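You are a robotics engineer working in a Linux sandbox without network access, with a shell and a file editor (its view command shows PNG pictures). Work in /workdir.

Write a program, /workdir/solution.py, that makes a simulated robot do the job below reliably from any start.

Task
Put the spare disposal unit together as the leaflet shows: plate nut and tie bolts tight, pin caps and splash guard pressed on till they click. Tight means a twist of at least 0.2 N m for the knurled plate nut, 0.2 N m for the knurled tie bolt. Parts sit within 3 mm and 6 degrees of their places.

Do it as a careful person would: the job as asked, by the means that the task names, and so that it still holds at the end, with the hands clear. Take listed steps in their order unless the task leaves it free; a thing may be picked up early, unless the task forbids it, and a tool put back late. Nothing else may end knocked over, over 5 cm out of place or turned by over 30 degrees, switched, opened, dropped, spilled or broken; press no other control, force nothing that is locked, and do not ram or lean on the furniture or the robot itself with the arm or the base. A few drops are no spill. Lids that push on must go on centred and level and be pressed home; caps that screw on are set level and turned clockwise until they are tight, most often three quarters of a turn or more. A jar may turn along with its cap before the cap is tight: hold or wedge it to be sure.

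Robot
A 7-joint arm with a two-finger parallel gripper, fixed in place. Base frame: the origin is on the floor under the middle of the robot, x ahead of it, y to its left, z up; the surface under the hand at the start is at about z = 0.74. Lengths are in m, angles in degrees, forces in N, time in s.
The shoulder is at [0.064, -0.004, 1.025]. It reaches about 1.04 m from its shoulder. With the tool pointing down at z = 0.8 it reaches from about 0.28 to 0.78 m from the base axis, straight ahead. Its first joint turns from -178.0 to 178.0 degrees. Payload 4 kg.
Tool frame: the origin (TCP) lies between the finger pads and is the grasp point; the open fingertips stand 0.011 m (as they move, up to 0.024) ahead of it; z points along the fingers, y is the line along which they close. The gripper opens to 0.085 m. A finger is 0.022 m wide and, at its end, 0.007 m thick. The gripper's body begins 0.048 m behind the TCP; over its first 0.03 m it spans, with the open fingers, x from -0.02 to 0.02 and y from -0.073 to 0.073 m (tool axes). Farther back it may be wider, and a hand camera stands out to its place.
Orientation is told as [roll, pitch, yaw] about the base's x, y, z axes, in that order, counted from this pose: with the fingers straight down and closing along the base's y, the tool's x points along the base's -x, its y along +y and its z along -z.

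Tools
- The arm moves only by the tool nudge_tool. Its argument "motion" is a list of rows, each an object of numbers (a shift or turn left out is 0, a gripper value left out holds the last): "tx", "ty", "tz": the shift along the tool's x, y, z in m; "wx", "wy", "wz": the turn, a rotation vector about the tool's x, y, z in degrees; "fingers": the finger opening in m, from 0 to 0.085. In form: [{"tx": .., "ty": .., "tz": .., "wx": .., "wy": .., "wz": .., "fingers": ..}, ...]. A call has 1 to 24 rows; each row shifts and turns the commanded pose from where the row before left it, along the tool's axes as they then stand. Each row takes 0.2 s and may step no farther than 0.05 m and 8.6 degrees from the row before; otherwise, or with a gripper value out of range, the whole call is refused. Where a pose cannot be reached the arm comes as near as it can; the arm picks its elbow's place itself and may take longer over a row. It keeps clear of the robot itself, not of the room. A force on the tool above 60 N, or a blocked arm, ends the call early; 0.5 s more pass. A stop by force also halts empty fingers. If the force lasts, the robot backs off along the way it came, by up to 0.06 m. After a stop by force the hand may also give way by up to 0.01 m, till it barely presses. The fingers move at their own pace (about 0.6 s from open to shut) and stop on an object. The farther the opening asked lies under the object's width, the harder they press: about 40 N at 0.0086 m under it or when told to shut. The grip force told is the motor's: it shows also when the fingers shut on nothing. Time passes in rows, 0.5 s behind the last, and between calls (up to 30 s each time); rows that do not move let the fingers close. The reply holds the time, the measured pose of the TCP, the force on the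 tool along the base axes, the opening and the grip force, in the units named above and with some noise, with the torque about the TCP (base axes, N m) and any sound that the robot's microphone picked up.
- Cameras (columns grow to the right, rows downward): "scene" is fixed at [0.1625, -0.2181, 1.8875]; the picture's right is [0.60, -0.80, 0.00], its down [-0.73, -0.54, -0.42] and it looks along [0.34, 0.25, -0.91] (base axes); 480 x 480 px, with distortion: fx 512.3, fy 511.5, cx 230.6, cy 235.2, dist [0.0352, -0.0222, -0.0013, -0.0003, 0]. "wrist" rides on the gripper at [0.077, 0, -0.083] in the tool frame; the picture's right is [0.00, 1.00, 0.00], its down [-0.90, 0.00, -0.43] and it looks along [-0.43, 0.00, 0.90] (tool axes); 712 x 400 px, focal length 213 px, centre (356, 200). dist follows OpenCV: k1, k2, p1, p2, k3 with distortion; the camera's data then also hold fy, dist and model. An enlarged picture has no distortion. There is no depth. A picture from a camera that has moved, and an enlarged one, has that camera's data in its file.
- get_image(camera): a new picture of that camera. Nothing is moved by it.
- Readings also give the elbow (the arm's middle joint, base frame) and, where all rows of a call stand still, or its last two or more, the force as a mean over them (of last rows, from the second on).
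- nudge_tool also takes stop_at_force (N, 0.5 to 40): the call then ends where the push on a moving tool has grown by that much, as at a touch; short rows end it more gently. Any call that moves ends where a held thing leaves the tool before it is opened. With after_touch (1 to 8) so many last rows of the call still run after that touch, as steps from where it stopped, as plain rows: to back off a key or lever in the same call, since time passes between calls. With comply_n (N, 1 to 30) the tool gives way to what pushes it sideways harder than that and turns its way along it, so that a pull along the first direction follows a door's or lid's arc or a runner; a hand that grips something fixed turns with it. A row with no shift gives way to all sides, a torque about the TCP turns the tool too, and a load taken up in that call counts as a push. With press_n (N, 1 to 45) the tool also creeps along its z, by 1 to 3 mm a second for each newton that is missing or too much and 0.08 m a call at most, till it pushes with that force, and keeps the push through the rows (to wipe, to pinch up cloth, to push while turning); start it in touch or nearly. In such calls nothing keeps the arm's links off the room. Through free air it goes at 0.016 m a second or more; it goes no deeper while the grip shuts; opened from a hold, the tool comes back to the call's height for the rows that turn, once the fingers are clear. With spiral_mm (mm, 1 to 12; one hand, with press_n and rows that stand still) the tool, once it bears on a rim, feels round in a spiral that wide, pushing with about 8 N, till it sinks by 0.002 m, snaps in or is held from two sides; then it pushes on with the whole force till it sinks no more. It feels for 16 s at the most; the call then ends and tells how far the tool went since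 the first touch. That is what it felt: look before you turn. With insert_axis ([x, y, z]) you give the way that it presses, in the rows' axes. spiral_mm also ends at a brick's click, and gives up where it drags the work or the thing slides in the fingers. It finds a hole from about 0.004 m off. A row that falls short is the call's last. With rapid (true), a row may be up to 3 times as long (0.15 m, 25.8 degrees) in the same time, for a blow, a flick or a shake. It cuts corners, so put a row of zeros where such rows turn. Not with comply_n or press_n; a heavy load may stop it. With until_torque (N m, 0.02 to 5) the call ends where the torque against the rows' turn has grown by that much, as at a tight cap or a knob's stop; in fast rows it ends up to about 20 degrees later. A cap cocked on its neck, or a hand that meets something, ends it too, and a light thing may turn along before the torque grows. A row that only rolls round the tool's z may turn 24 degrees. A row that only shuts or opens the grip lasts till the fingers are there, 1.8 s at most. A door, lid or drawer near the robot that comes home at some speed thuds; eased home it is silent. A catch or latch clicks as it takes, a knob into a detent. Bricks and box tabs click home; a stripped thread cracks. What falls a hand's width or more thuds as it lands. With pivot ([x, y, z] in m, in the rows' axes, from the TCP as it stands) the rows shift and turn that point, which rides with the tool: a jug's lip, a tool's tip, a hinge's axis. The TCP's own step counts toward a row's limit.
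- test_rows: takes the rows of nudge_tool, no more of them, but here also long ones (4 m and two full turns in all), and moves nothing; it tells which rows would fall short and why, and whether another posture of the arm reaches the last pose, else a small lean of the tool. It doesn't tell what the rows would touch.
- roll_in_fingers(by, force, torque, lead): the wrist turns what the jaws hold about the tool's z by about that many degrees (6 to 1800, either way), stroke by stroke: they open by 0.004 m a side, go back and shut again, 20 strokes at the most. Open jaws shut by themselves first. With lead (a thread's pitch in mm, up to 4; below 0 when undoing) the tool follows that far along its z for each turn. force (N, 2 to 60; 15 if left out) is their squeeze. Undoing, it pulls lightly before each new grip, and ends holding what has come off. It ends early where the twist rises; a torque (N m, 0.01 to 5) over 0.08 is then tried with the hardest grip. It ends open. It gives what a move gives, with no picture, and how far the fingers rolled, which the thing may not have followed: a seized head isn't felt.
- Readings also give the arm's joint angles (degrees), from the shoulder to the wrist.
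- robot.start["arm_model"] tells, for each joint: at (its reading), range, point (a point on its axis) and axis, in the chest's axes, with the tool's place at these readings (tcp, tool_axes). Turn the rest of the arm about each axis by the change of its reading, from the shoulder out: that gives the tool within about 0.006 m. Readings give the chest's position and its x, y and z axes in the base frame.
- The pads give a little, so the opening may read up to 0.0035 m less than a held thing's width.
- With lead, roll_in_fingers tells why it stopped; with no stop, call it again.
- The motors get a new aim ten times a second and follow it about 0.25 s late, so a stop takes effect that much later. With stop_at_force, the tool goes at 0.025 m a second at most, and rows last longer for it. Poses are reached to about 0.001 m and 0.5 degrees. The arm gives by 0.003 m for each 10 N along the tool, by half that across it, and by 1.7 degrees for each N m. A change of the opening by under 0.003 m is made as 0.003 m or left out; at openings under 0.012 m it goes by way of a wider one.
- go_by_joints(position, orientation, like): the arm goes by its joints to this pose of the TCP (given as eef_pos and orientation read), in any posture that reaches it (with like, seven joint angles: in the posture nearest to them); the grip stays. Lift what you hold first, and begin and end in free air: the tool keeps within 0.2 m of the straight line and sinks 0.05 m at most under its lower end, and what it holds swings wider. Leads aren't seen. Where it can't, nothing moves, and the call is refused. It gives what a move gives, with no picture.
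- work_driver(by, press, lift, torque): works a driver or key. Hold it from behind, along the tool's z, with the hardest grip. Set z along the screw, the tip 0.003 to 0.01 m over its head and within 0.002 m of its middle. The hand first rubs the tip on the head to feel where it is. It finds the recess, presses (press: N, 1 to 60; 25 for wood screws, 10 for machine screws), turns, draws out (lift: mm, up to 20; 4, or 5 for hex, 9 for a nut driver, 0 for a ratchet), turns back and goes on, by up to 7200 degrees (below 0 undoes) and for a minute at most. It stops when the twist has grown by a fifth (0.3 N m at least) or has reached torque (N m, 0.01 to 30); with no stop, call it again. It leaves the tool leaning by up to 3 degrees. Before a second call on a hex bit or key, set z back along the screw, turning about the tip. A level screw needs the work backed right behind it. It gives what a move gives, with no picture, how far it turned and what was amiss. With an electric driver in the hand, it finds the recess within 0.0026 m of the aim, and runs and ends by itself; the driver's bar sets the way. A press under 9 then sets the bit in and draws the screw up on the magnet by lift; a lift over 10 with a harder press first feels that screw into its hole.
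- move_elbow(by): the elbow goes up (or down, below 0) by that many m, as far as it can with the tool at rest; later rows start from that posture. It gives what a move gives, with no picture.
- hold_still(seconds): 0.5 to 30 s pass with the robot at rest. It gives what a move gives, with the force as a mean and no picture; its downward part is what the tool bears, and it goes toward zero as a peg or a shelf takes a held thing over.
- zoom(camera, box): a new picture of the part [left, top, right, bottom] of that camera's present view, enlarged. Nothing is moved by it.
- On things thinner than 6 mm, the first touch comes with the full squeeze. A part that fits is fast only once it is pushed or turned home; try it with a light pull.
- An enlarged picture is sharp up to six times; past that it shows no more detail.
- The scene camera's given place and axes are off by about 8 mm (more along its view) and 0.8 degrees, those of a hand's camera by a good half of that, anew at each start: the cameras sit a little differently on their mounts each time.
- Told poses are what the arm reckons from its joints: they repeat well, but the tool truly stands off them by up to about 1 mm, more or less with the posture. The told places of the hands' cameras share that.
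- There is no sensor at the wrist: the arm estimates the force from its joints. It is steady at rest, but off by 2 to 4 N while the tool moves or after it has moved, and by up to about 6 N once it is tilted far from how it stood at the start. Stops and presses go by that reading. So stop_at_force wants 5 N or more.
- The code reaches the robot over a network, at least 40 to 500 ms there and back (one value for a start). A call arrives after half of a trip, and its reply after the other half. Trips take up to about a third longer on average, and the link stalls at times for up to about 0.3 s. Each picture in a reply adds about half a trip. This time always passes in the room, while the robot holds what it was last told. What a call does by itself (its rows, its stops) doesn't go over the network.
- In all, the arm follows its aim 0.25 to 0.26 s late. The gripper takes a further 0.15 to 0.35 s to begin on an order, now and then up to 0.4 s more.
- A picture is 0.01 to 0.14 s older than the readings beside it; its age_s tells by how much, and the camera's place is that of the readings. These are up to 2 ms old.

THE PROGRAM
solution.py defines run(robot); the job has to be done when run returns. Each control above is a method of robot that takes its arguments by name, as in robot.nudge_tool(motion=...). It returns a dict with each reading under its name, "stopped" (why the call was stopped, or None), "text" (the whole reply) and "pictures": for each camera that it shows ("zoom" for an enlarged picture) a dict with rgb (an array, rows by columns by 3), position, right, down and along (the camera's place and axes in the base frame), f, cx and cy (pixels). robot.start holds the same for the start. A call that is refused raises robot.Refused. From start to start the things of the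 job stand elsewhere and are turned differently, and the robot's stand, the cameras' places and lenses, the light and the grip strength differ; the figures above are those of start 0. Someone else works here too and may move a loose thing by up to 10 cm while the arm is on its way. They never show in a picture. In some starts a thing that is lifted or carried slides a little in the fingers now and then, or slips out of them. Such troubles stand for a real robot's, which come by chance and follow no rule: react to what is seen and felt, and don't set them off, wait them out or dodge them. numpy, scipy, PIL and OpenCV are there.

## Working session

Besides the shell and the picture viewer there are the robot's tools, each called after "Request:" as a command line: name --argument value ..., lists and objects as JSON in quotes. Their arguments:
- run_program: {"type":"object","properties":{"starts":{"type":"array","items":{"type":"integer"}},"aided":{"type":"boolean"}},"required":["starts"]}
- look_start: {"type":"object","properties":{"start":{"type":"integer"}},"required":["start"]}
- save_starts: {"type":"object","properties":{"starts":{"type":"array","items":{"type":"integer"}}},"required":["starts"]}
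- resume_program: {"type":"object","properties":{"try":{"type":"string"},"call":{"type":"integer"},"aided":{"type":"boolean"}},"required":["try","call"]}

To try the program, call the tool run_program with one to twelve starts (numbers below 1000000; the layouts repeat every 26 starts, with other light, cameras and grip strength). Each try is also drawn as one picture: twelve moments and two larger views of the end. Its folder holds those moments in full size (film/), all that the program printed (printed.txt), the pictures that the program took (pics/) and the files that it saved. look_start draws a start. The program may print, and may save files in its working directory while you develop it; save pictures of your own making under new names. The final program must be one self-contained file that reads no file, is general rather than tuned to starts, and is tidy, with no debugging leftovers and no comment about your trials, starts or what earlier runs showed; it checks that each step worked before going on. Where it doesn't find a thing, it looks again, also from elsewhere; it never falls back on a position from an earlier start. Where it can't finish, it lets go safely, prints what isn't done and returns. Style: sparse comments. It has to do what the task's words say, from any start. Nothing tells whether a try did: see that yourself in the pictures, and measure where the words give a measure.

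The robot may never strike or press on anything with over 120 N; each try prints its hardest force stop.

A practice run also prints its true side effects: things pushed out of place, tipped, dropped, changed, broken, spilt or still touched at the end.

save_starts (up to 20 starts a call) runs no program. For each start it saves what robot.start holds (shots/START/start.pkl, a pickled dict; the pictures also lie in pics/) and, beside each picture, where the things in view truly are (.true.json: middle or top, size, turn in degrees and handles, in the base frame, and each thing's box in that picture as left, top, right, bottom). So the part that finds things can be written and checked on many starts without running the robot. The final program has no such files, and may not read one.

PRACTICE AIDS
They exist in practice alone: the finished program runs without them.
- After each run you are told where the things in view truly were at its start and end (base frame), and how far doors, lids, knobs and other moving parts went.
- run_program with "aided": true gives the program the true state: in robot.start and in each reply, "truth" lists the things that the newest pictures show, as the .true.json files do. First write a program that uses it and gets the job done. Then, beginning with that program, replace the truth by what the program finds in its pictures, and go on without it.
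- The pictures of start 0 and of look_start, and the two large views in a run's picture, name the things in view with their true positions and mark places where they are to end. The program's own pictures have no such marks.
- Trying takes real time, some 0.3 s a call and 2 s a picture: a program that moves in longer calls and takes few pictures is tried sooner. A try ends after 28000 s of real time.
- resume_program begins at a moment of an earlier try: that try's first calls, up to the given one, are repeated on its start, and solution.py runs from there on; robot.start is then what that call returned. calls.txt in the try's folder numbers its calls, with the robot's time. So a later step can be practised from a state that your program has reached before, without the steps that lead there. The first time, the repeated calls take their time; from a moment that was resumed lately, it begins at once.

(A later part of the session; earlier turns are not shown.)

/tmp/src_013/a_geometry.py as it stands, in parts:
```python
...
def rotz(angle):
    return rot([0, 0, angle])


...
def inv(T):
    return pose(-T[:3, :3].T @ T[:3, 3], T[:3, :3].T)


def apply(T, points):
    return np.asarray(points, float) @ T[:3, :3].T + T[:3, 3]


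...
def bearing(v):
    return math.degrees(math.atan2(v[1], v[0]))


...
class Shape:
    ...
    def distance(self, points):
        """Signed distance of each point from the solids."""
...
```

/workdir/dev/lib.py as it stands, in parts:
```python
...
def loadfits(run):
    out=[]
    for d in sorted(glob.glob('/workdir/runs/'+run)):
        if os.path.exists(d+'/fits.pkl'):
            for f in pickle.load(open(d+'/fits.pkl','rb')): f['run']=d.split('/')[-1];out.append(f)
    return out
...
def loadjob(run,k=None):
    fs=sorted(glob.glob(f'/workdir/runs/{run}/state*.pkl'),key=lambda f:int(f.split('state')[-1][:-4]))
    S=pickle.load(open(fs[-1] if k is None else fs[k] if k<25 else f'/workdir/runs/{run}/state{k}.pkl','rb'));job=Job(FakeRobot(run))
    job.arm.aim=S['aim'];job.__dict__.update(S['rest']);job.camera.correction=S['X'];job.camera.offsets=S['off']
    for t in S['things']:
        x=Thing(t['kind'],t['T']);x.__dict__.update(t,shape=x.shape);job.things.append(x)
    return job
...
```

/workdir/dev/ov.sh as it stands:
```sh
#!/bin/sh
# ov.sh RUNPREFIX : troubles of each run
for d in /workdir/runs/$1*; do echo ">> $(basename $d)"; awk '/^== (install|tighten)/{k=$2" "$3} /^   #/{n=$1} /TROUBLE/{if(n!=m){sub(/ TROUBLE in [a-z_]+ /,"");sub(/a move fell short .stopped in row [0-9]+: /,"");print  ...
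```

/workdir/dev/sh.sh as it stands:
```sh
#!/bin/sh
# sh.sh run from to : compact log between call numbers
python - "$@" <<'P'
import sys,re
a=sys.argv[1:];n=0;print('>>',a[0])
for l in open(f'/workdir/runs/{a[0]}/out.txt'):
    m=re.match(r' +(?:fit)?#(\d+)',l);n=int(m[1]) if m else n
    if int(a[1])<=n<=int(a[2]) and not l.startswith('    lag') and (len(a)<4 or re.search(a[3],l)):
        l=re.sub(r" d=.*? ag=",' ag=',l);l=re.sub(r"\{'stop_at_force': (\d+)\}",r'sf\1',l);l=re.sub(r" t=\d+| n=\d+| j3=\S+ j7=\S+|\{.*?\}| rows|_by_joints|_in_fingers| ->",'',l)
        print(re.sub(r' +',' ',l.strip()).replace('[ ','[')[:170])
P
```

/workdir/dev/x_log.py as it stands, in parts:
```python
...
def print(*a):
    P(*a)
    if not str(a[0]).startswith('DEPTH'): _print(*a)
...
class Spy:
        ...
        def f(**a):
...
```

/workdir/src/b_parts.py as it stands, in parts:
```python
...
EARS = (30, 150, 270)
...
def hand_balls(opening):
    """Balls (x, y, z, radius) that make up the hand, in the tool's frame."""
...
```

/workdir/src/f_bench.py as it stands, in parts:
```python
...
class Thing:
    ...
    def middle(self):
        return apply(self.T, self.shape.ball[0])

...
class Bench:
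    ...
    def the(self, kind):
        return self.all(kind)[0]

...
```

```bash
cd /workdir && cat src/c_fit.py src/d_find.py
```

```text
# ---------------------------------------------------------------- fitting shapes to pictures

def camera_pose(picture):
    R = np.column_stack([picture["right"], picture["down"], picture["along"]])
    return pose(1000 * np.asarray(picture["position"]), Rotation.from_matrix(R).as_matrix())


def sample(image, uv):
    uv = np.asarray(uv, np.float32)
    return cv2.remap(image, uv[..., 0], uv[..., 1], cv2.INTER_LINEAR, borderMode=cv2.BORDER_REPLICATE)


def edge_field(tone):
    """Doubled edge direction at each pixel, of unit length where the edge is crisp."""
    gx, gy = (cv2.Sobel(tone, cv2.CV_32F, *order, scale=1 / 8) for order in ((1, 0), (0, 1)))
    xx, yy, xy = (gx * gx).sum(2), (gy * gy).sum(2), (gx * gy).sum(2)
    return np.dstack([xx - yy, 2 * xy]) / (xx + yy + 0.2 ** 2)[..., None]


def doubled(normals):
    return np.c_[normals[:, 0] ** 2 - normals[:, 1] ** 2, 2 * normals[:, 0] * normals[:, 1]]


class View:
    """A picture, its camera, and the things that are known to stand in its way."""

    def __init__(self, picture, correction=np.eye(4), tool=None, screens=()):
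        self.rgb = np.asarray(picture["rgb"], np.uint8)
        self.f, self.centre = picture["f"], np.array([picture["cx"], picture["cy"]]) - 0.5
        self.told = camera_pose(picture)
        self.camera = self.told @ correction
        self.tool, self.screens = tool, list(screens)
        self.tone = cv2.GaussianBlur(np.sqrt(self.rgb.astype(np.float32) + 8), (0, 0), 0.8)
        self.field = edge_field(self.tone)

    def project(self, points):
        q = apply(inv(self.camera), points)
        return self.f * q[..., :2] / np.maximum(q[..., 2:], 1.0) + self.centre

    def covers(self, uv, margin=3):
        return ((uv > margin) & (uv < np.array(self.rgb.shape[1::-1]) - 1 - margin)).all(-1)

    def on_level(self, uv, z):
        """Where the rays of these pixels meet the level z."""
        uv = np.asarray(uv, float)
        rays = np.concatenate([(uv - self.centre) / self.f, np.ones_like(uv[..., :1])], -1) @ self.camera[:3, :3].T
        return self.camera[:3, 3] + rays * (z - self.camera[2, 3]) / rays[..., 2:]

    def screened(self, points):
        eye, hidden = self.camera[:3, 3], np.zeros(len(points), bool)
        rays = unit(points - eye)
        for shape, T, grow in self.screens:
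            middle, radius = apply(T, shape.ball[0]) - eye, shape.ball[1] + 2
            near = ~hidden & (middle @ middle - (rays @ middle) ** 2 < radius ** 2)
            if near.any():
                hidden[near] = shape.hides(apply(inv(T), points[near]), apply(inv(T), eye), grow)
        return hidden

    def outline(self, shape, T):
        """The visible edge points of a shape: places, pixels and normals in the picture."""
        eye = apply(inv(T), self.camera[:3, 3])
        local, tangents = shape.edges(eye)
        points = apply(T, local)
        uv = self.project(points)
        keep = self.covers(uv) & ~shape.hides(local, eye, -0.15) & ~self.screened(points)
        along = unit(self.project(points + 0.1 * tangents @ T[:3, :3].T) - uv)
        return points[keep], uv[keep], (along[:, ::-1] * [1, -1])[keep]

    def contrast(self, uv, normals, reach):
        """Edge strength at each pixel step from -reach to reach along the normals."""
        lines = uv[:, None] + normals[:, None] * np.arange(-reach - 0.5, reach + 1)[:, None]
        aside = (normals[:, ::-1] * [1, -1])[:, None]
        profile = sum(sample(self.tone, lines + s * aside) for s in (-1.5, 0, 1.5)) / 3
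        return np.linalg.norm(np.diff(profile, axis=1), axis=2)

    def match(self, uv, normals, reach):
        """Offset and firmness of the likeliest edge near each predicted pixel."""
        g = self.contrast(uv, normals, reach + 4)
        a, b, c = g[:, 3:-5], g[:, 4:-4], g[:, 5:-3]
        crisp = (b - 0.8 * np.minimum(g[:, :-8], g[:, 8:])).clip(0) * ((b >= a) & (b > c))
        firm = crisp ** 2 / (crisp ** 2 + 0.16 ** 2)
        steps = np.arange(-reach, reach + 1)
        rows = np.arange(len(uv))
        best = (firm * crisp ** 0.25 * np.exp(-1.5 * (steps / reach) ** 2)).argmax(1)
        a, b, c = a[rows, best], b[rows, best], c[rows, best]
        return steps[best] + np.clip(0.5 * (c - a) / (2 * b - a - c + 1e-6), -0.5, 0.5), firm[rows, best]

    def slopes(self, points, normals):
        """Pixels along the normal for each mm that a point moves."""
        q = apply(inv(self.camera), points)
        return self.f / q[:, 2:] * np.c_[normals, -(normals * q[:, :2]).sum(1) / q[:, 2]] @ self.camera[:3, :3].T


def nudged(T, step, pivot):
    """T shifted by step[:3] and turned by step[3:] about the pivot."""
    R = rot(step[3:])
    return pose(pivot + step[:3] - R @ pivot, R) @ T


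def edge_equations(view, shape, T, reach):
    """Edge points, their slopes, how far off they are seen, and their weights."""
    points, uv, normals = view.outline(shape, T)
    if len(points) < 8:
        return points[:0], points[:0], np.zeros(0), np.zeros(0)
    offsets, firm = view.match(uv, normals, reach)
    weights = firm / (1 + (3 * offsets / reach) ** 2) ** 2 * min(1.0, 100 / len(points))
    return points, view.slopes(points, normals), offsets, weights


def agreement(view, shape, T, within=1.5):
    """The share of a shape's visible edges that show in the picture."""
    _, uv, normals = view.outline(shape, T)
    if len(uv) < 12:
        return 0.0
    offsets, firm = view.match(uv, normals, math.ceil(within))
    return float(firm @ (np.abs(offsets) < within)) / max(len(uv), 60)


def shown(view, shape, T):
    """As agreement, with a third of a mm allowed in near views."""
    return agreement(view, shape, T, max(1.5, 0.35 * view.f / np.linalg.norm(T[:3, 3] - view.camera[:3, 3])))


def scan(view, shape, poses, span, step, plane=np.eye(3)[:2]):
    """The best of these poses, each tried at shifts of up to span in that plane."""
    steps = np.arange(-round(span / step), round(span / step) + 1) * step
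    shifts = np.array(list(itertools.product(steps, steps))) @ plane
    best, field = (-1.0, poses[0]), None
    for T in poses:
        points, uv, normals = view.outline(shape, T)
        if len(points) < 16:
            continue
        some = slice(None, None, len(uv) // 250 + 1)
        q = apply(inv(view.camera), points[some]) + (shifts @ view.camera[:3, :3])[:, None]
        if field is None:
            field = cv2.GaussianBlur(view.field, (0, 0), max(0.6 * step * view.f / q[..., 2].mean(), 0.5))
        moved = view.f * q[..., :2] / q[..., 2:] + view.centre
        scores = (sample(field, moved) * doubled(normals[some])).sum((1, 2)) / (moved.shape[1] + 20)
        if scores.max() > best[0]:
            best = scores.max(), shifted(T, shifts[scores.argmax()])
    return best[1]


def fit(views, shape, T, sigma, reaches=(6, 4, 3, 2, 2), axes=np.eye(3), pivot=None):
    """Pulls a pose onto the edges; sigma tells how freely it shifts and turns along the axes."""
    pivot = T[:3, 3] if pivot is None else pivot
    stiffness = np.diag(1 / np.square(np.maximum(sigma, 1e-4)))
    total = np.zeros(6)
    for reach in reaches:
        H, g = stiffness.copy(), -stiffness @ total
        for view in views:
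            points, slopes, offsets, weights = edge_equations(view, shape, T, reach)
            J = np.c_[slopes @ axes, np.radians(np.cross(points - pivot, slopes)) @ axes]
            H += J.T @ (J * weights[:, None])
            g += J.T @ (weights * offsets)
        step = np.linalg.solve(H, g)
        total += step
        T = nudged(T, np.r_[axes @ step[:3], axes @ step[3:]], pivot)
        pivot = pivot + axes @ step[:3]
    return T


def solve_mount(views, sightings):
    """The hand camera's true offset and the motor's pose, from where each view saw it."""
    correction, T = np.eye(4), sightings[0]
    marks = np.array([polar(60, a, 105) for a in EARS])
    seen = [apply(inv(v.camera) @ S, marks) for v, S in zip(views, sightings)]
    T = pose([*T[:2, 3], TABLE], rotz(bearing(T[:, 0])))
    stiffness = np.diag(1 / np.square([6, 6, 6, 0.6, 0.6, 0.6, 50, 50, 0.4, 1e-3, 1e-3, 20]))
    for reach in (0, 0, 0, 7, 5, 3, 2, 2, 2):
        H = stiffness.copy()
        g = -stiffness @ np.r_[correction[:3, 3], rotvec(correction[:3, :3]), 0, 0, T[2, 3] - TABLE, 0, 0, 0]
        for view, local in zip(views, seen):
            view.camera = view.told @ correction
            if reach:
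                points, slopes, offsets, weights = edge_equations(view, SHAPES["motor"], T, reach)
            else:
                points, slopes = np.repeat(apply(T, marks), 3, axis=0), np.tile(np.eye(3), (3, 1))
                offsets, weights = (apply(view.camera, local) - apply(T, marks)).ravel(), np.ones(9)
            R, eye = view.camera[:3, :3], view.camera[:3, 3]
            J = np.c_[-slopes @ R, -np.radians(np.cross(points - eye, slopes)) @ R,
                      slopes, np.radians(np.cross(points - T[:3, 3], slopes))]
            Hv, gv = J.T @ (J * weights[:, None]), J.T @ (weights * offsets)
            # Each view may be off by itself, as the arm's reckoning is.
            own = Hv[:, :6] @ np.linalg.inv(Hv[:6, :6] + np.diag(1 / np.square([0.25] * 3 + [0.05] * 3)))
            H += Hv - own @ Hv[:6]
            g += gv - own @ gv[:6]
        step = np.linalg.solve(H, g)
        correction = correction @ pose(step[:3], rot(step[3:6]))
        T = nudged(T, step[6:], T[:3, 3])
    return correction, T


# ---------------------------------------------------------------- finding things on the table

# Hue, saturation and value ranges.
COLOURS = {
    "red": ((-18, 14), (0.4, 1), (0.18, 1)),
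    "orange": ((15, 36), (0.68, 1), (0.25, 1)),
    "brass": ((36, 62), (0.49, 1), (0.2, 1)),
    "green": ((105, 175), (0.35, 1), (0.1, 1)),
    "black": ((-90, 270), (0, 1), (0, 0.25)),
    "wood": ((20, 52), (0.25, 0.9), (0.15, 1)),
    "steel": ((-90, 270), (0, 0.5), (0.08, 1)),
}
# Colour, height of the face seen from above, period of the turn, and least share of edges seen.
LOOKS = {
    "motor": ("steel", 105, 120, 0.4), "hopper": ("black", 54, 120, 0.3), "block": ("wood", 40, 180, 0.4),
    "guard": ("black", 16, 45, 0.4), "gasket": ("green", 5, 0, 0.45), "ring": ("steel", 35, 15, 0.45),
    "mount": ("steel", 9, 0, 0.4), "plate": ("steel", 4, 180, 0.5), "bolt": ("brass", 12, 360, 0.56),
    "nut": ("brass", 14, 0, 0.35), "seal": ("orange", 7, 0, 0.5), "cap": ("red", 8, 0, 0.45),
    "lug": ("steel", 10, 180, 0.5),
}
BOLT_HEAD = np.array([0.0, 0.0, 81.5])
RACK = 12.0
# The tilts at which a thing can rest; it is laid out at the first.
TILTS = defaultdict(lambda: (0,), bolt=(82.6,), nut=(0, 90, 180), cap=(0, 90, 180), lug=(0, 90), guard=(0, 180))


def coloured(rgb, colour):
    hsv = cv2.cvtColor(rgb.astype(np.float32) / 255, cv2.COLOR_RGB2HSV)
    hsv[..., 0] = wrap(hsv[..., 0] - 90) + 90
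    low, high = np.array(COLOURS[colour]).T
    return ((hsv >= low) & (hsv <= high)).all(-1)


def body_pixels(view, shape, T):
    """Pixels spread over what is seen of a shape."""
    _, uv, _ = view.outline(shape, T)
    if len(uv) < 12:
        return uv[:0]
    grid = np.array(list(itertools.product(*np.linspace(uv.min(0), uv.max(0), 28).T)))
    eye = apply(inv(T), view.camera[:3, 3])
    rays = unit(np.c_[(grid - view.centre) / view.f, np.ones(len(grid))] @ (inv(T) @ view.camera)[:3, :3].T)
    depth = np.linalg.norm(eye - shape.points.mean(0))
    return grid[shape.hides(eye + 3 * depth * rays, eye, -0.5) & ~view.screened(apply(T, eye + depth * rays))]


def colour_share(view, kind, T):
    uv = body_pixels(view, HEAD if kind == "bolt" else SHAPES[kind], T)
    return coloured(sample(view.rgb, uv[None]), LOOKS[kind][0]).mean() if len(uv) > 10 else 0.0


def share_in_view(view, shape, T):
    points = apply(T, shape.points[::3])
    return np.mean(view.covers(view.project(points)) & ~view.screened(points))


def colour_seeds(view, kind, level):
    colour, height = LOOKS[kind][:2]
    mask = cv2.morphologyEx(coloured(view.rgb, colour).astype(np.uint8), cv2.MORPH_CLOSE, np.ones((3, 3)))
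    size = view.f / (view.camera[2, 3] - TABLE) * (5 if kind == "cap" else 9)
    mask = mask.astype(np.float32)
    lumps = cv2.GaussianBlur(mask, (0, 0), 0.8 * size) - cv2.GaussianBlur(mask, (0, 0), 2 * size)
    rows, columns = np.nonzero((lumps == ndimage.maximum_filter(lumps, int(2 * size) + 1)) & (lumps > 0.15))
    order = np.argsort(-lumps[rows, columns])[:8]
    return [(view.on_level([columns[i], rows[i]], level + height)[:2], 0.0) for i in order]


def face_seeds(view, kind, level):
    """Places and turns at which the edges of the kind's upper face show at that level."""
    shape, height, period = SHAPES[kind], *LOOKS[kind][1:3]
    cell = 0.9 if kind == "lug" else 1.5
    w, h = view.rgb.shape[1::-1]
    corners = view.on_level([[0, 0], [w, 0], [0, h], [w, h]], level + height)[:, :2]
    corners = corners.clip(view.camera[:2, 3] - 480, view.camera[:2, 3] + 480)
    x, y = np.meshgrid(*(np.arange(a, b, cell) for a, b in zip(corners.min(0), corners.max(0) + 200 * cell / 100)))
    uv = view.project(np.dstack([x, y, 0 * x + level + height]))
    finer = cell * view.f / (view.camera[2, 3] - level - height)
    field = edge_field(sample(cv2.GaussianBlur(view.tone, (0, 0), 0.4 * finer), uv)) * view.covers(uv)[..., None]
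    field = cv2.GaussianBlur(field, (0, 0), 0.7)
    face = (np.abs(shape.points[:, 2] - height) < 0.7) & (np.abs(shape.tangents[:, 2]) < 0.5)
    half = int(np.linalg.norm(shape.points[face, :2], axis=1).max() / cell) + 2
    best, turns = np.full(x.shape, -1.0, np.float32), np.zeros(x.shape)
    for turn in {"lug": range(0, period, 12), "block": range(0, period, 4)}.get(kind, [0]):
        R = rotz(turn)
        spots = np.round(shape.points[face] @ R.T / cell).astype(int) + half
        kernel = np.zeros((2 * half + 1, 2 * half + 1, 2), np.float32)
        np.add.at(kernel, (spots[:, 1], spots[:, 0]), -doubled(shape.tangents[face] @ R.T) / face.sum())
        score = sum(cv2.filter2D(field[..., i], -1, kernel[..., i], borderType=cv2.BORDER_CONSTANT) for i in (0, 1))
        turns[score > best] = turn
        best = np.maximum(best, score)
    rows, columns = np.nonzero((best == ndimage.maximum_filter(best, 7)) & (best > 0.15))
    order = np.argsort(-best[rows, columns])[:8 if kind == "lug" else 4]
    return [(np.array([x[i, j], y[i, j]]), turns[i, j]) for i, j in zip(rows[order], columns[order])]


def focus(kind, T):
    """The point by which a thing is spotted."""
    return apply(T, BOLT_HEAD if kind == "bolt" else SHAPES[kind].ball[0] * UP)


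def underside(kind, T):
    return T[2, 3] if tilt_of(T) < 0.1 else apply(T, SHAPES[kind].points)[:, 2].min()


def rest(kind, place, turn, tilt, level=TABLE):
    """The pose of a thing that lies on that level, turned and tilted so."""
    T = pose(R=rotz(turn) @ rot([0, tilt, 0]))
    return shifted(T, [*(place[:2] - focus(kind, T)[:2]), level - underside(kind, T)])


def resting_poses(kind, place, turn, tilt, level):
    period = 360 if tilt % 180 else max(LOOKS[kind][2], 1)
    turns = np.arange(-6, 7, 2) if kind in ("lug", "block") else wrap(np.arange(0, period, 3), period)
    return [rest(kind, place, turn + a, tilt, level) for a in turns]


def grounded(view, kind, T, level):
    """T, moved along the line of sight till it lies on that level."""
    ray = focus(kind, T) - view.camera[:3, 3]
    return shifted(T, ray * (level - underside(kind, T)) / ray[2])


def true_up(view, kind, T):
    """Settles what a fit of edges leaves in doubt: the plate's dots and the bolt's threads all look alike."""
    if kind == "plate":
        turned = scan(view, SHAPES[kind], [T @ pose(R=rotz(turn)) for turn in range(-90, 90, 2)], 0.6, 0.6)
        fits = [fit([view], SHAPES[kind], P, [0.5, 0.5, 0, 0, 0, 3]) for P in (T, turned)]
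        return max(fits, key=lambda P: shown(view, SHAPES[kind], P))
    if kind != "bolt":
        return T
    head = apply(T, BOLT_HEAD)
    across = unit(np.cross(T[:3, 2], head - view.camera[:3, 3]))
    heights, front = np.linspace(-5, 5, 40), 1.7 * np.cross(T[:3, 2], across) @ T[:3, :3]

    def ending(swing):
        spine = apply(nudged(T, np.r_[0, 0, 0, swing * across], head), np.outer(heights - 0.8, UP) + front)
        uv = view.project(spine[:, None] + np.outer(np.linspace(-3.5, 3.5, 15), across))
        if not view.covers(uv).all() or view.screened(spine[8:]).any():
            return 0.0
        busy = np.log(0.15 + np.linalg.norm(np.diff(sample(view.tone, uv), axis=1), axis=2).mean(1))
        weights = np.sign(heights) * (6 - np.abs(heights))
        return 2 * busy @ weights / np.abs(weights).sum() - 0.01 * abs(swing)

    swing = max(np.arange(-16, 16.1, 0.25), key=ending)
    return nudged(T, np.r_[0, 0, 0, swing * across], head) if ending(swing) > ending(0) + 1 else T


def settle(view, kind, T, loose=1.0):
    """Fits a thing that rests on something level; a bolt may also lie across something."""
    if kind != "bolt":
        return fit([view], SHAPES[kind], T, [4, 4, 0.5 * loose, 0, 0, 5 if LOOKS[kind][2] else 0])
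    T = fit([view], SHAPES[kind], T, [4, 4, 0.5 * loose, 3, 3, 5], pivot=apply(T, BOLT_HEAD))
    if abs(tilt_of(T) - TILTS[kind][0]) > 6:
        return T
    flat = rest(kind, focus(kind, T), bearing(T[:, 2]), TILTS[kind][0])
    flat = fit([view], SHAPES[kind], flat, [4, 4, 0.3, 0, 0, 5], pivot=apply(T, BOLT_HEAD))
    return flat if shown(view, SHAPES[kind], flat) > shown(view, SHAPES[kind], T) - 0.05 else T


def tumbled(view, kind, T):
    """The best fit near T for each side on which the thing may lie."""
    level = TABLE if underside(kind, T) < TABLE + 2.5 else underside(kind, T)
    for tilt in TILTS[kind]:
        poses = resting_poses(kind, focus(kind, T), bearing(T[:, 1]) - 90, tilt, level)[::2]
        best = scan(view, SHAPES[kind], [scan(view, SHAPES[kind], poses, 8, 1)], 1, 0.25)
        yield settle(view, kind, true_up(view, kind, best))


def leaning(view, kind, T):
    """The best fit near T of a thing that leans on another."""
    shape, level = SHAPES[kind], underside(kind, T)
    for step, span in ((7, 0.3), (2, 0.08), (0.7, 0.03)):
        turns = [np.r_[0, 0, 0, step * x, step * y, 0] for x, y in itertools.product(range(-5, 6), repeat=2)
                 if math.hypot(x, y) < (5.5 if step > 2 else 3.5)]
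        poses = [grounded(view, kind, nudged(T, turn, focus(kind, T)), level) for turn in turns]
        T = scan(view, shape, poses, span * shape.ball[1], span * shape.ball[1] / 7)
    return fit([view], shape, T, [3, 3, 3, 5, 5, 3], (8, 6, 4, 3, 2, 2), pivot=focus(kind, T))


def likeness(view, kind, T):
    """How well the picture bears out such a thing at T; at least 1 if it is there."""
    if colour_share(view, kind, T) < 0.4:
        return 0.0
    return shown(view, SHAPES[kind], T) / LOOKS[kind][3]


def detect(view, kind, shelves=()):
    """Things of this kind on the table or on these other levels, as (likeness, pose), best first."""
    found = []
    for level in {TABLE, TABLE + RACK * (kind == "gasket"), *shelves}:
        by_colour = kind in ("bolt", "nut", "seal", "cap")
        for place, turn in (colour_seeds if by_colour else face_seeds)(view, kind, level):
            poses = resting_poses(kind, place, turn, TILTS[kind][0], level)
            if kind != "bolt" and colour_share(view, kind, poses[0]) < 0.25:
                continue
            T = settle(view, kind, scan(view, SHAPES[kind], poses, 6, 1.2), 6.0)
            seen = share_in_view(view, SHAPES[kind], T)
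            if seen > 0.55:
                score = likeness(view, kind, T) * (0.55 + 0.45 * seen) - 0.02 * abs(T[2, 3] - poses[0][2, 3])
                found.append((score, T if kind == "bolt" else grounded(view, kind, T, level)))
    return sorted(found, key=lambda f: -f[0])


def find_rack(view, gasket):
    """The pose of the rack on which the gasket lies."""
    return scan(view, SHAPES["rack"], [pose([*gasket[:2, 3], TABLE], rotz(turn)) for turn in range(0, 180, 2)], 2, 2)


def find_leaflet(near, scene, work):
    """The leaflet's pose; it stands behind these points of the work and faces the robot."""
    shape = SHAPES["leaflet"]
    best = pose([*work.mean(0)[:2], TABLE], rotz(bearing(work.mean(0)) - 90))
    for views, span, step, turns in (([*near, scene], 400, 12, range(-75, 76, 3)), (near, 60, 4, range(-5, 6))):
        shifts = np.array(list(itertools.product(*[np.arange(-span, span + 1, step)] * 2, [0])))
        fields = [cv2.GaussianBlur(v.field, (0, 0), 0.4 * step * v.f / (v.camera[2, 3] - TABLE)) for v in views]
        tried = [(-math.inf, best)]
        for T in (best @ pose(R=rotz(turn)) for turn in turns):
            free = shifts[shifts @ T[:3, 1] > apply(inv(T), work)[:, 1].max()]
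            if not len(free):
                continue
            points, scores = apply(T, shape.points[::3]), np.zeros(len(free))
            for view, field in zip(views, fields):
                along = unit(view.project(points + shape.tangents[::3] @ T[:3, :3].T) - view.project(points))
                uv = view.project(points + free[:, None])
                scores -= ((sample(field, uv) * doubled(along)).sum(2) * view.covers(uv)).sum(1)
            tried.append((scores.max(), shifted(T, free[scores.argmax()])))
        best = max(tried, key=lambda t: t[0])[1]
    return best
```

```bash
cd /workdir/dev && ls ../runs | tail -12; ./ov.sh 018 30; cat lib.py
```

```text
016_start18
016_start19
017_start1
017_start18
017_start19
017_start38
017_start4
017_start8
018_start0
018_start12
018_start18
018_start19
>> 018_start0
#434 press guard
The disposal unit is put together.
END real 2088.858074426651 cpu 146.260143486
>> 018_start12
#228 install gasket : the held thing left the tool; the commanded pose i
#457 press guard
#463 install guard : the held thing left the tool; the commanded pose i
#465 press guard
The disposal unit is put together.
END real 1997.3928008079529 cpu 158.361518581
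>> 018_start18
#135 install lug : the fingers did not close on it
#140 regrasp lug
#140 install lug : it lies where the hand cannot take it
#274 install gasket : the held thing left the tool; the commanded pose i
#288 install gasket : the fingers did not close on it
#335 regrasp bolt
#398 install bolt : the hand has no room there
#409 install bolt : it lies otherwise than it seemed
#416 install bolt : it is not where it was
#513 install bolt : the hand has no room there
#570 tighten bolt : it did not come tight
#652 press guard
#658 install guard : the held thing left the tool; the commanded pose i
#660 press guard
#666 install guard : the held thing left the tool; the commanded pose i
#668 press guard
#674 install guard : the held thing left the tool; the commanded pose i
#676 press guard
#682 install guard : the held thing left the tool; the commanded pose i
#684 press guard
#689 install guard : the held thing left the tool; the commanded pose i
#691 press guard
#696 install guard : the held thing left the tool; the commanded pose i
#698 press guard
#704 install guard : the held thing left the tool; the commanded pose i
#706 press guard
#712 install guard : the held thing left the tool; the commanded pose i
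#714 press guard
#720 install guard : the held thing left the tool; the commanded pose i
#722 press guard
>> 018_start19
#138 install lug : the fingers met something
#215 regrasp lug
#215 install lug : it lies where the hand cannot take it
#238 regrasp lug
#238 install lug : it lies where the hand cannot take it
#244 regrasp lug
#244 install lug : it lies where the hand cannot take it
#260 regrasp lug
#260 install lug : it lies where the hand cannot take it
#282 regrasp lug
#282 install lug : it lies where the hand cannot take it
#289 regrasp lug
#289 install lug : it lies where the hand cannot take it
#295 regrasp lug
#295 install lug : it lies where the hand cannot take it
#301 regrasp lug
#301 install lug : it lies where the hand cannot take it
Stopped, as it lies where the hand cannot take it. Not done:
END real 800.692911863327 cpu 162.376583169
import glob,json,sys,pickle,os
for _f in sorted(glob.glob('/workdir/src/*.py')): exec(compile(open(_f).read(),_f,'exec'))
np.set_printoptions(precision=2,suppress=True,linewidth=170)
def loadpic(f):
    p=json.load(open(f[:-4]+'.json'));p['rgb']=cv2.imread(f)[...,::-1].copy();return p
def draw(v,items,scale=1):
    im=cv2.resize(v.rgb,None,fx=scale,fy=scale,interpolation=cv2.INTER_CUBIC)
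    for sh,T in items:
        P,uv,n=v.outline(sh,T)
        if not len(P): continue
        d,w=v.match(uv,n,3)
        for p,ok in zip(uv,(abs(d)<1.5)&(w>.4)):
            cv2.circle(im,tuple(int(x) for x in np.round(((p+.5)*scale-.5)*8)),9,(0,255,0) if ok else (255,0,255),-1,cv2.LINE_AA,3)
    return im
def sheet(ims,cols,out='/tmp/a.png',scale=1):
    h=max(i.shape[0] for i in ims);w=max(i.shape[1] for i in ims)
    M=np.zeros((h*((len(ims)+cols-1)//cols),w*cols,3),np.uint8)
    for k,i in enumerate(ims): M[k//cols*h:k//cols*h+i.shape[0],k%cols*w:k%cols*w+i.shape[1]]=i
    if scale!=1: M=cv2.resize(M,None,fx=scale,fy=scale,interpolation=cv2.INTER_AREA)
    cv2.imwrite(out,M[...,::-1])
def loadfits(run):
    out=[]
    for d in sorted(glob.glob('/workdir/runs/'+run)):
        if os.path.exists(d+'/fits.pkl'):
            for f in pickle.load(open(d+'/fits.pkl','rb')): f['run']=d.split('/')[-1];out.append(f)
    return out
def fitview(f):
    C=f['camera']
    rgb=cv2.imdecode(f['png'],1) if 'png' in f else cv2.imread(f"/workdir/runs/{f['run']}/pics/{f['n']-f.get('off',0):03d}_zoom.png")[...,::-1].copy()
    return View(dict(rgb=rgb,f=f['f'],cx=f['centre'][0]+.5,cy=f['centre'][1]+.5,position=C[:3,3]/1000,right=C[:3,0],down=C[:3,1],along=C[:3,2]),tool=f['tool'],
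      screens=[(finger_shape(f['opening']),T,.6) if k=='fingers' else (SHAPES[k],T,.4) for k,T in f['screens']])
class FakeRobot:
    class Refused(Exception): pass
    def __init__(s,run): s.start=pickle.load(open(f'/workdir/runs/{run}/start.pkl','rb'))
def loadjob(run,k=None):
    fs=sorted(glob.glob(f'/workdir/runs/{run}/state*.pkl'),key=lambda f:int(f.split('state')[-1][:-4]))
    S=pickle.load(open(fs[-1] if k is None else fs[k] if k<25 else f'/workdir/runs/{run}/state{k}.pkl','rb'));job=Job(FakeRobot(run))
    job.arm.aim=S['aim'];job.__dict__.update(S['rest']);job.camera.correction=S['X'];job.camera.offsets=S['off']
    for t in S['things']:
        x=Thing(t['kind'],t['T']);x.__dict__.update(t,shape=x.shape);job.things.append(x)
    return job
def loaddrops(pat='017*'):
    out=[]
    for f in sorted(glob.glob(f'/workdir/runs/{pat}/drops.pkl')):
        for e in pickle.load(open(f,'rb')): e['run']=f.split('/')[-2][9:];e['c']=1000*np.array(e['truth']['centre']);out.append(e)
    return out
def dropview(p):
    v=fitview(dict(p,screens=[('fingers',p['tool'])]+p['screens']));return v
```

```bash
cd /workdir/dev && ./sh.sh 018_start12 222 240; ./sh.sh 018_start12 452 472;  ./sh.sh 018_start18 268 296; grep -n "#463" ../runs/018_start12/out.txt | cut -c1-600
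```

```text
>> 018_start12
fit#222 confirm gasket [620.16 340.98 752.39] tilt 0.0 yaw 0.0 ag=0.92 err=[0.2 -1. 0.2]
#223 2 [620.1 396.8 810.6] F[-1.5, 1.4, 1.8] w=20.7/0
#224 7 sf8 [620.2 397.3 777.5] F[-0.7, 0.6, -0.7] w=20.7/0
#225 1 f=2.2 [620.4 397.3 778.6] F[-1.2, 1.4, 1.6] w=10.1/37
#226 4 [620. 397.4 822.8] F[-1.5, 0.9, -0.4] w=10.1/37
#227 4 [609.5 330.2 823.3] F[-1.5, 0.8, 2.0] w=10.1/36
#228 5 [609.4 330.2 924.9] F[-1.0, 0.6, -1.6] w=0.3/0 heard: thud| stopped in row 5: the held thing left the tool; the commanded pose is now the measured one STOP thud
TROUBLE in install a move fell short (stopped in row 5: the held thing left the tool; the commanded pose is now the measured one)
== recover (call 228, real 736)
#229 1 f=8.3 [609.4 330.2 925.3] F[-1.0, 0.7, -1.5] w=8.4/0
#230 4 [609.4 330.1 964.8] F[-0.4, 1.5, 0.4] w=8.4/0
== install gasket (call 230, real 737)
== search gasket (call 230, real 737)
#231 2 f=85.0 [609.4 330.1 964.6] F[-0.4, 1.5, 0.5] w=85.1/0
#232 go [576.3 328.9 975.3] F[-0.7, 0.1, -0.1] w=85.1/0
#233 2 [576.3 328.9 975. ] F[-0.5, -0.1, -0.4] w=85.1/0
fit#235 confirm gasket [594.88 248.38 746.63] tilt 5.5 yaw 0.4 ag=0.93 err=[-0.1 -0.9 0.5]
plan gasket [594.88 248.38 746.63] tilt 5.5 yaw 0.4 pick lean 5 q=[20. 59. 0. 62. -6. 57. 73.] place lean 0 q=[10. 44. 0. 70. 0. 65. 80.] 3.0s
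#236 2 f=21.2 [576.3 328.9 975.1] F[-0.6, -0.1, -0.5] w=21.6/0
#237 go [651.1 247.9 864.9] F[0.4, 0.1, 1.3] w=21.6/0
#238 3 [651. 247.1 818.7] F[0.6, -0.4, 0.8] w=21.6/0
fit#239 confirm gasket [594.79 248.6 746.83] tilt 5.5 yaw 0.4 ag=0.92 err=[-0.2 -0.7 0.7]
#240 2 [651.1 247.6 806.5] F[-0.2, -0.4, 1.0] w=21.6/0
>> 018_start12
fit#452 check_grasp guard [575.75 100.16 943.61] tilt 1.4 yaw 45.5 ag=0.80 err=[-0.4 0. -0.2]
fit#452 check_grasp guard [575.74 100.12 943.68] tilt 1.4 yaw 45.6 ag=0.81 err=[-0.4 0. -0.2]
fit#453 sight hopper [574.75 100.82 850.86] tilt 0.2 yaw -89.7 ag=0.89 err=[-23.4 -13.4 -0.3]
#454 2 [556.7 72.2 972.2] F[-0.6, 1.8, -0.4] w=28.8/43
#455 4 sf8 [557.1 72.2 965.2] F[0.4, 1.2, -0.3] w=28.8/43
DEPTH guard [0.46 -0.14 0.21]
#456 1 f=36.0 [557. 72.2 965.3] F[0.4, 1.2, 0.3] w=36.4/0
#457 4 [556.4 71.9 1000.8] F[0.1, 1.2, -1.2] w=36.4/0
fit#458 inspect guard [574.39 100.52 927.15] tilt 0.0 yaw 46.3 ag=0.71 err=[-0.6 -0.5 0.3]
fit#458 inspect guard [574.66 99.98 928.05] tilt 2.2 yaw 46.2 ag=0.64 err=[-0.6 -0.8 1.2]
== press guard 32 (call 458, real 1961)
#459 2 f=74.0 [556.3 71.8 1000.5] F[0.1, 1.2, -1.1] w=74.5/0
#460 go [575.1 99.6 993.4] F[-0.1, 1.5, -0.4] w=74.5/0
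#461 2 [575.1 99.9 973.5] F[-0.1, 1.9, 1.4] w=74.5/0
#462 20 sf32 [575.7 99.5 955.6] F[-5.3, 0.2, 32.3] w=77.6/15 heard: snap snap
DEPTH press guard [0.86 -0.06 -1.24]
#463 5 [575.1 99.3 973.9] F[-0.3, 1.3, -0.1] w=73.9/0 stopped in row 5: the held thing left the tool; the commanded pose is now the measured one STOP
TROUBLE in press a move fell short (stopped in row 5: the held thing left the tool; the commanded pose is now the measured one)
TROUBLE in install a move fell short (stopped in row 5: the held thing left the tool; the commanded pose is now the measured one)
== recover (call 463, real 1977)
#464 1 f=81.9 [575.3 99.4 973.8] F[0.0, 1.3, -0.3] w=82.0/0
#465 4 [575.3 99.1 1013.6] F[-0.4, 0.7, -0.2] w=82.0/0
== install guard (call 465, real 1979)
fit#466 inspect guard [574.58 100.39 926.2 ] tilt 0.1 yaw 46.4 ag=0.73 err=[-0.4 -0.6 0.3]
fit#466 inspect guard [575.2 100.27 928.4 ] tilt 3.6 yaw 45.7 ag=0.52 err=[-0.3 -0.8 2.5]
== press guard 32 (call 466, real 1980)
#467 2 f=74.0 [575.3 99.2 1013.6] F[-0.2, 0.7, -0.2] w=73.9/0
#468 go [575.2 99.4 992.5] F[0.7, 0.4, -0.9] w=73.9/0
#469 2 [575.2 99.3 972.2] F[-0.9, 1.4, -0.8] w=73.9/0
#470 19 sf32 [575.6 100.3 957.1] F[-1.5, 1.3, 4.3] w=73.9/1 stopped in row 19 (force) STOP
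DEPTH press guard [0.76 0.74 0.26]
#471 3 [575.4 99.5 970.4] F[-0.6, -0.1, -0.8] w=73.9/0
#472 3 [575. 99.2 990.5] F[0.6, -0.1, -0.7] w=73.9/0
>> 018_start18
#268 go [129.3 776.2 925.2] F[0.0, 1.4, 1.2] w=20.9/0
#269 5 [129.9 776.5 825.1] F[-1.4, 1.5, 0.2] w=20.9/0
fit#270 confirm gasket [177.77 807.65 752.5 ] tilt 0.0 yaw -0.0 ag=0.87 err=[-0.2 0.7 0.4]
#271 2 [130.4 776.5 812.7] F[-0.1, 1.2, 0.5] w=20.9/0
#272 7 sf8 [130.7 776.7 780.9] F[-0.5, 2.0, 0.3] w=20.9/0
#273 1 f=2.2 [130.6 776.8 781. ] F[-0.6, 1.6, 0.9] w=10.1/29
#274 4 [130.7 775.9 824.6] F[1.2, 2.7, -0.1] w=1.9/0 stopped in row 4: the held thing left the tool; the commanded pose is now the measured one STOP
TROUBLE in install a move fell short (stopped in row 4: the held thing left the tool; the commanded pose is now the measured one)
== recover (call 274, real 807)
#275 1 f=9.9 [130.7 776.2 824.3] F[1.6, 2.1, 1.1] w=10.1/0
#276 4 [131. 776.5 864.7] F[-0.1, 1.8, -0.9] w=10.1/0
== install gasket (call 276, real 809)
== search gasket (call 276, real 809)
#277 2 f=85.0 [131. 776.4 864.8] F[0.1, 1.7, -0.8] w=85.2/0
#278 go [222.1 743.4 970.7] F[0.4, 2.5, -0.1] w=85.2/0
#279 2 [222.4 743.4 970.6] F[0.4, 2.5, -0.2] w=85.2/0
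fit#281 confirm gasket [185.2 801.1 752.15] tilt 0.0 yaw -0.0 ag=0.86 err=[0.2 0.1 -0. ]
plan gasket [185.2 801.1 752.15] tilt 0.0 yaw 0.0 pick lean 15 q=[80. 73. 0. 29. -10. 66. 43.] place lean 15 q=[65. 37. 0. 87. -10. 43. 32.] 0.4s
#282 2 f=21.2 [222.4 743.4 970.7] F[0.4, 2.5, -0.2] w=21.6/0
#283 go [137.5 770. 864.7] F[1.4, 1.9, 0.0] w=21.6/0
#284 3 [137.8 769.7 825.4] F[0.5, 0.9, -0.1] w=21.6/0
fit#285 confirm gasket [184.63 801.74 752.75] tilt 0.0 yaw -0.0 ag=0.87 err=[-0.4 0.7 0.6]
#286 2 [137.9 770.8 813.7] F[1.7, 1.9, -0.8] w=21.6/0
#287 7 sf8 [137. 771. 781.1] F[0.1, 2.4, 1.0] w=21.6/0
#288 1 f=2.2 [137. 770.5 781.1] F[-0.3, 0.9, 1.6] w=1.9/0
TROUBLE in install the fingers did not close on it
== recover (call 288, real 825)
#289 1 f=9.9 [137.1 770.4 781.8] F[-0.2, 1.3, 1.6] w=9.6/0
#290 4 [137.5 770.6 821.4] F[0.3, 2.2, 0.6] w=9.6/0
== install gasket (call 290, real 827)
== search gasket (call 290, real 827)
#291 3 f=85.0 [137.6 770.7 865.3] F[-0.6, 2.7, -1.1] w=84.7/0
#292 go [228.6 738. 970.7] F[1.3, 1.8, -0.5] w=84.7/0
#293 2 [228.7 738.1 970.2] F[1.2, 2.0, -0.3] w=84.7/0
fit#295 confirm gasket [189.35 802.21 752.1 ] tilt 0.0 yaw 0.0 ag=0.85 err=[0.3 0.2 -0. ]
plan gasket [189.35 802.21 752.1 ] tilt 0.0 yaw 0.0 pick lean 15 q=[81. 74. 0. 28. 10. 66. 141.] place lean 15 q=[73. 50. 0. 59. 11. 81. 45.] 0.4s
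#296 2 f=21.2 [228.7 738.2 970.3] F[1.0, 1.9, -0.4] w=21.1/0
648:   #463 t=1561 5 rows  -> [575.1  99.3 973.9] F[-0.3, 1.3, -0.1] w=73.9/0 j3=1 j7=-40 stopped in row 5: the held thing left the tool; the commanded pose is now the measured one STOP 
```

```bash
cd /workdir/dev && ./sh.sh 018_start19 130 160; ls ../runs/018_start19 | head -80 | tr '\n' ' '
```

```text
>> 018_start19
fit#130 inspect nut [424.67 349.51 849.48] tilt 1.0 yaw -90.3 ag=0.67 err=[-0.2 -0.4 0.5]
truth [([425.0, 350.0, 859.0], -107.0)]
== install lug (call 130, real 573)
plan lug [518.03 418.01 740. ] tilt 0.0 yaw 0.9 pick lean 0 q=[42. 58. 0. 65. -0. 57. -41.] place lean 0 q=[41. 35. 0. 94. 0. 51. 48.] 0.1s
#131 2 f=36.8 [424.6 347.8 925.5] F[0.1, -0.2, 0.2] w=36.7/0
#132 go [467.2 389.9 922. ] F[-1.9, 0.1, 1.7] w=36.7/0
#133 go [518.3 418.2 924.7] F[1.6, -0.4, 0.3] w=36.7/0
#134 5 [517.9 417.8 811.1] F[-0.1, 0.1, 1.4] w=36.7/0
fit#135 confirm lug [518.06 418.08 740.19] tilt 0.0 yaw 0.6 ag=0.89 err=[0.1 0.1 0.2]
#136 2 [518.2 418. 797.7] F[0.3, 0.9, -0.9] w=36.7/0
#137 7 sf8 [518.5 418.5 780.3] F[-0.2, -0.4, 1.0] w=36.7/0 stopped in row 7 (force) STOP
#138 3 sf13 [517.8 418.4 780.4] F[-0.1, 0.7, -0.9] w=36.7/0 stopped in row 3 (force) STOP
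TROUBLE in install the fingers met something
== recover (call 138, real 581)
#139 1 f=44.7 [517.9 418.3 780.4] F[0.0, 0.5, -1.4] w=44.8/0
#140 4 [517.8 418.1 820.3] F[0.3, -0.1, -0.8] w=44.8/0
== install lug (call 140, real 583)
plan lug [302.34 660.76 740. ] tilt 0.0 yaw 85.8 pick lean 0 q=[70. 72. 0. 33. -0. 75. 16.] place lean 0 q=[41. 35. 0. 94. 0. 51. 48.] 0.0s
#141 4 f=36.8 [517.9 418.2 885.2] F[0.7, 0.1, -1.0] w=36.7/0
#142 go [433.5 557.6 887.2] F[0.4, -1.5, -0.1] w=36.7/0
#143 go [302.2 661. 884.8] F[0.7, -1.0, 0.3] w=36.7/0
#144 4 [302. 660.7 810.9] F[-0.4, 0.4, -0.3] w=36.7/0
fit#145 confirm lug [301.61 660.41 739.45] tilt 0.0 yaw 86.1 ag=0.95 err=[0.6 -0.6 -0.6]
#146 2 [301.5 660.5 797.6] F[1.1, 0.5, 0.0] w=36.7/0
#147 7 sf8 [301.8 660.3 764.3] F[-0.1, -0.3, 0.0] w=36.7/0
#148 1 f=17.8 [301.4 660.4 765.2] F[-0.1, -0.1, -0.3] w=26.8/25
#149 4 [301.7 660.1 810. ] F[0.7, -0.6, 0.4] w=26.8/24
#150 7 [367.8 495.5 810.1] F[0.1, -0.8, -0.2] w=26.8/25
#151 5 [367.1 495.6 924.7] F[1.7, 0.4, 1.5] w=26.8/24
#152 go [425.8 318.9 924.8] F[0.8, 0.4, 0.3] w=26.8/25
#153 2 [425.2 318.6 907.5] F[0.9, -0.6, 0.2] w=26.8/24
fit#154 check_grasp lug [425.26 317.91 881.37] tilt 0.1 yaw 89.5 ag=0.98 err=[0.3 -1.1 -0.7]
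fit#154 check_grasp lug [425.26 317.89 881.36] tilt 0.1 yaw 89.5 ag=0.98 err=[0.3 -1.1 -0.7]
#155 5 sf8 [425.6 318.7 887.2] F[2.1, -0.4, 0.9] w=26.8/25
fit#156 check_grasp lug [425.69 318.33 861.34] tilt 0.1 yaw 89.5 ag=0.98 err=[0.7 -0.7 -0.7]
fit#156 check_grasp lug [425.69 318.36 861.37] tilt 0.1 yaw 89.5 ag=0.98 err=[0.7 -0.6 -0.7]
fit#157 sight plate [425.97 349.66 833.33] tilt 0.4 yaw -90.4 ag=0.95 err=[1. -0.4 0.5]
#158 2 [425.3 318.8 884.2] F[2.3, -1.2, 0.9] w=26.8/24
#159 11 sf8 [425.7 318.7 863.9] F[0.9, -1.4, 0.8] w=26.8/25
DEPTH lug [-0.11 -0.38 0.65]
#160 1 f=34.8 [425.7 318.7 864. ] F[0.8, -1.2, 1.0] w=34.4/0
calls.txt f063_seal.jpg f071_seal.jpg f071_sealb.jpg f073_seal.jpg f073_sealb.jpg f074_motor.jpg f080_seal.jpg f084_plate.jpg f092_plate.jpg f092_plateb.jpg f094_plate.jpg f094_plateb.jpg f095_motor.jpg f100_plate.jpg f104_nut.jpg f112_nut.jpg f112_nutb.jpg f114_nut.jpg f114_nutb.jpg f115_motor.jpg f120_nut.jpg f130_nut.jpg f135_lug.jpg f145_lug.jpg f154_lug.jpg f154_lugb.jpg f156_lug.jpg f156_lugb.jpg f157_plate.jpg f162_lug.jpg f168_lug.jpg f172_lug.jpg f182_lug.jpg f186_lug.jpg f196_lug.jpg f197_lug.jpg f198_lug.jpg f199_lug.jpg f203_lug.jpg f204_lug.jpg f205_lug.jpg f206_lug.jpg f210_lug.jpg f211_lug.jpg f212_lug.jpg f213_lug.jpg f217_lug.jpg f218_lug.jpg f219_lug.jpg f220_lug.jpg f226_lug.jpg f227_lug.jpg f228_lug.jpg f229_lug.jpg f233_lug.jpg f234_lug.jpg f235_lug.jpg f236_lug.jpg f240_lug.jpg f246_lug.jpg f247_lug.jpg f248_lug.jpg f249_lug.jpg f255_lug.jpg f256_lug.jpg f257_lug.jpg f258_lug.jpg f262_lug.jpg f263_lug.jpg f264_lug.jpg f270_lug.jpg f271_lug.jpg f272_lug.jpg f273_lug.jpg f277_lug.jpg f278_lug.jpg f279_lug.jpg f280_lug.jpg f284_lug.jpg 
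```

```bash
cd /workdir/dev && cat > /tmp/t1.py <<'E'
exec(open('lib.py').read())
job=loadjob('018_start19',130)
F=[f for f in loadfits('018_start19') if f['n']==135][0]
T=F['tool'].copy();T[2,3]=780.3
print(T)
m=job.the('motor');print('motor',m.T[:3,3],bearing(m.T[:,0]))
for t in job.things:
    P=apply(inv(T),apply(t.T,t.shape.points))
    d=np.linalg.norm(P[:,:2],axis=1)
    if d.min()<130: print(t.kind,t.middle.round(),'nearest in tool frame',P[d.argmin()].round(1),'top',P[:,2].min().round(1))
for e in EARS:
    for p in [(88.9,9.85,105),(88.9,-9.85,105),(72,9.85,123.8),(72,-9.85,123.8)]:
        print(e,p,apply(inv(T)@m.T,rotz(e)@p).round(1))
print('outlet',apply(inv(T)@m.T,rotz(-30)@(96,0,86)).round(1))
print('centre',apply(inv(T)@m.T,(0,0,105)).round(1))
B=hand_balls(36.7);W=np.c_[apply(T,B[:,:3]),B[:,3]]
d=m.shape.distance(apply(inv(m.T),W[:,:3]))-W[:,3]
for i in np.argsort(d)[:5]: print(B[i],d[i])
E
python /tmp/t1.py; ./sh.sh 018_start19 168 215 '#|TROUB' | grep -v fit | head -50; ls ../runs/018_start19/film | head -20; ls ../runs/018_start19/pics | head -5
```

```text
[[  1.     0.01   0.   518.02]
 [  0.01  -1.    -0.   417.44]
 [  0.     0.    -1.   780.3 ]
 [  0.     0.     0.     1.  ]]
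motor [425.25 349.92 740.05] -90.27114311075098
motor [412. 345. 802.] nearest in tool frame [-39.4  -4.7 -63.4] top -83.6
leaflet [677. 630. 870.] nearest in tool frame [77.1  0.3 40.3] top -227.7
plate [426. 350. 844.] nearest in tool frame [-56.7  40.9 -53.3] top -75.1
bolt [421. 464. 748.] nearest in tool frame [-52.8 -40.3  37. ] top 14.2
nut [425. 350. 859.] nearest in tool frame [-83.5  59.3 -86.6] top -89.2
seal [425. 350. 829.] nearest in tool frame [-81.2  57.9 -45.4] top -52.9
lug [518. 418. 745.] nearest in tool frame [-0.5  2.8 30.5] top 30.4
30 (88.9, 9.85, 105) [-42.1 139.5 -64.3]
30 (88.9, -9.85, 105) [-59.3 149.  -64.3]
30 (72, 9.85, 123.8) [-50.3 124.7 -83.2]
30 (72, -9.85, 123.8) [-67.5 134.2 -83.1]
150 (88.9, 9.85, 105) [-56.3 -14.8 -64.8]
150 (88.9, -9.85, 105) [-39.4  -4.7 -64.8]
150 (72, 9.85, 123.8) [-65.   -0.3 -83.6]
150 (72, -9.85, 123.8) [-48.1   9.9 -83.5]
270 (88.9, 9.85, 105) [-182.8   74.6  -64.5]
270 (88.9, -9.85, 105) [-182.4   54.9  -64.6]
270 (72, 9.85, 123.8) [-165.9   75.   -83.3]
270 (72, -9.85, 123.8) [-165.5   55.3  -83.4]
outlet [-143.2  148.6  -45.3]
centre [-93.7  66.4 -64.6]
[   0.    0. -100.   42.] 9.797217456293147
[ -8.    52.17 -51.5   14.  ] 11.269184318393847
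[ -8.  60. -75.  15.] 11.483201537402184
[ -8.    43.35 -28.01  11.  ] 16.122424894179936
[ -8.   -19.18 -50.5   14.  ] 20.561712971274304
>> 018_start19
#169 2 f=36.8 [559.1 372.9 975.2] F[-0.2, -0.5, -1.4] w=37.3/0
#170 go [518.7 418.7 865.4] F[1.0, 0.2, -0.1] w=37.3/0
#171 3 [517.9 419. 810.8] F[0.9, 0.4, -0.2] w=37.3/0
#173 2 [517.8 418.6 797.6] F[1.0, -1.7, -0.4] w=37.3/0
#174 7 sf8 [517.9 418.8 780.3] F[1.3, -0.7, 0.9] w=37.3/0 stopped in row 6 (force) STOP
#175 3 sf13 [518. 418.1 780.4] F[1.1, -2.0, 1.1] w=37.3/0 stopped in row 3 (force) STOP
TROUBLE in install the fingers met something
#176 1 f=45.3 [517.7 418.3 780.6] F[0.8, -1.7, 1.1] w=45.2/0
#177 4 [517.5 418.3 820.2] F[1.7, -1.7, -1.3] w=45.2/0
#178 3 f=85.0 [517.4 418.2 864.9] F[0.3, 0.6, 1.4] w=85.1/0
#179 go [477. 463.3 975.3] F[1.1, 0.4, 1.0] w=85.1/0
#180 2 [477.1 463.4 975.1] F[0.9, 0.5, 1.0] w=85.1/0
#183 2 f=36.8 [477.1 463.4 975.2] F[1.1, 0.4, 1.1] w=37.3/0
#184 go [518.3 417.6 865.3] F[0.6, -1.1, -0.1] w=37.3/0
#185 3 [518.3 417.4 810.1] F[0.8, 0.0, 0.8] w=37.3/0
#187 2 [517.4 418.5 798.3] F[-0.1, 0.8, -0.1] w=37.3/0
#188 7 sf8 [517.7 418.6 780.3] F[-0.2, 0.0, 3.7] w=37.3/0 stopped in row 6 (force) STOP
#189 3 sf13 [517.8 419.3 780.3] F[1.0, 1.1, 2.8] w=37.3/0 stopped in row 3 (force) STOP
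TROUBLE in install the fingers met something
#190 1 f=45.3 [517.8 417.6 780.6] F[0.4, 1.9, 2.0] w=45.2/0
#191 4 [518.1 418.2 819.8] F[0.7, -0.8, -0.1] w=45.2/0
#192 3 f=85.0 [517.6 417.9 865.2] F[-0.3, 1.1, 0.1] w=85.1/0
#193 go [476.4 463.7 974.7] F[0.1, -1.3, -0.6] w=85.1/0
#194 2 [476.4 463.6 974.5] F[0.0, -1.5, -0.6] w=85.1/0
#200 go [583.1 458.3 975.7] F[2.1, -0.4, 0.4] w=85.1/0
#201 2 [582.9 458.8 974.9] F[1.8, -0.3, 0.1] w=85.1/0
#207 go [413.6 551.3 975.3] F[0.6, 0.0, -0.3] w=85.1/0
#208 2 [414. 551.1 975.4] F[0.5, 0.0, -0.3] w=85.1/0
#214 go [424.3 370.6 975.4] F[0.0, 0.2, 0.1] w=85.1/0
#215 2 [424.2 370.7 975.3] F[0.0, 0.3, 0.5] w=85.1/0
00_0s.png
01_17s.png
02_45s.png
03_101s.png
04_122s.png
05_160s.png
06_200s.png
07_240s.png
08_419s.png
09_490s.png
10_575s.png
11_647s.png
000_scene.json
000_scene.png
000_wrist.json
000_wrist.png
004_zoom.json
```

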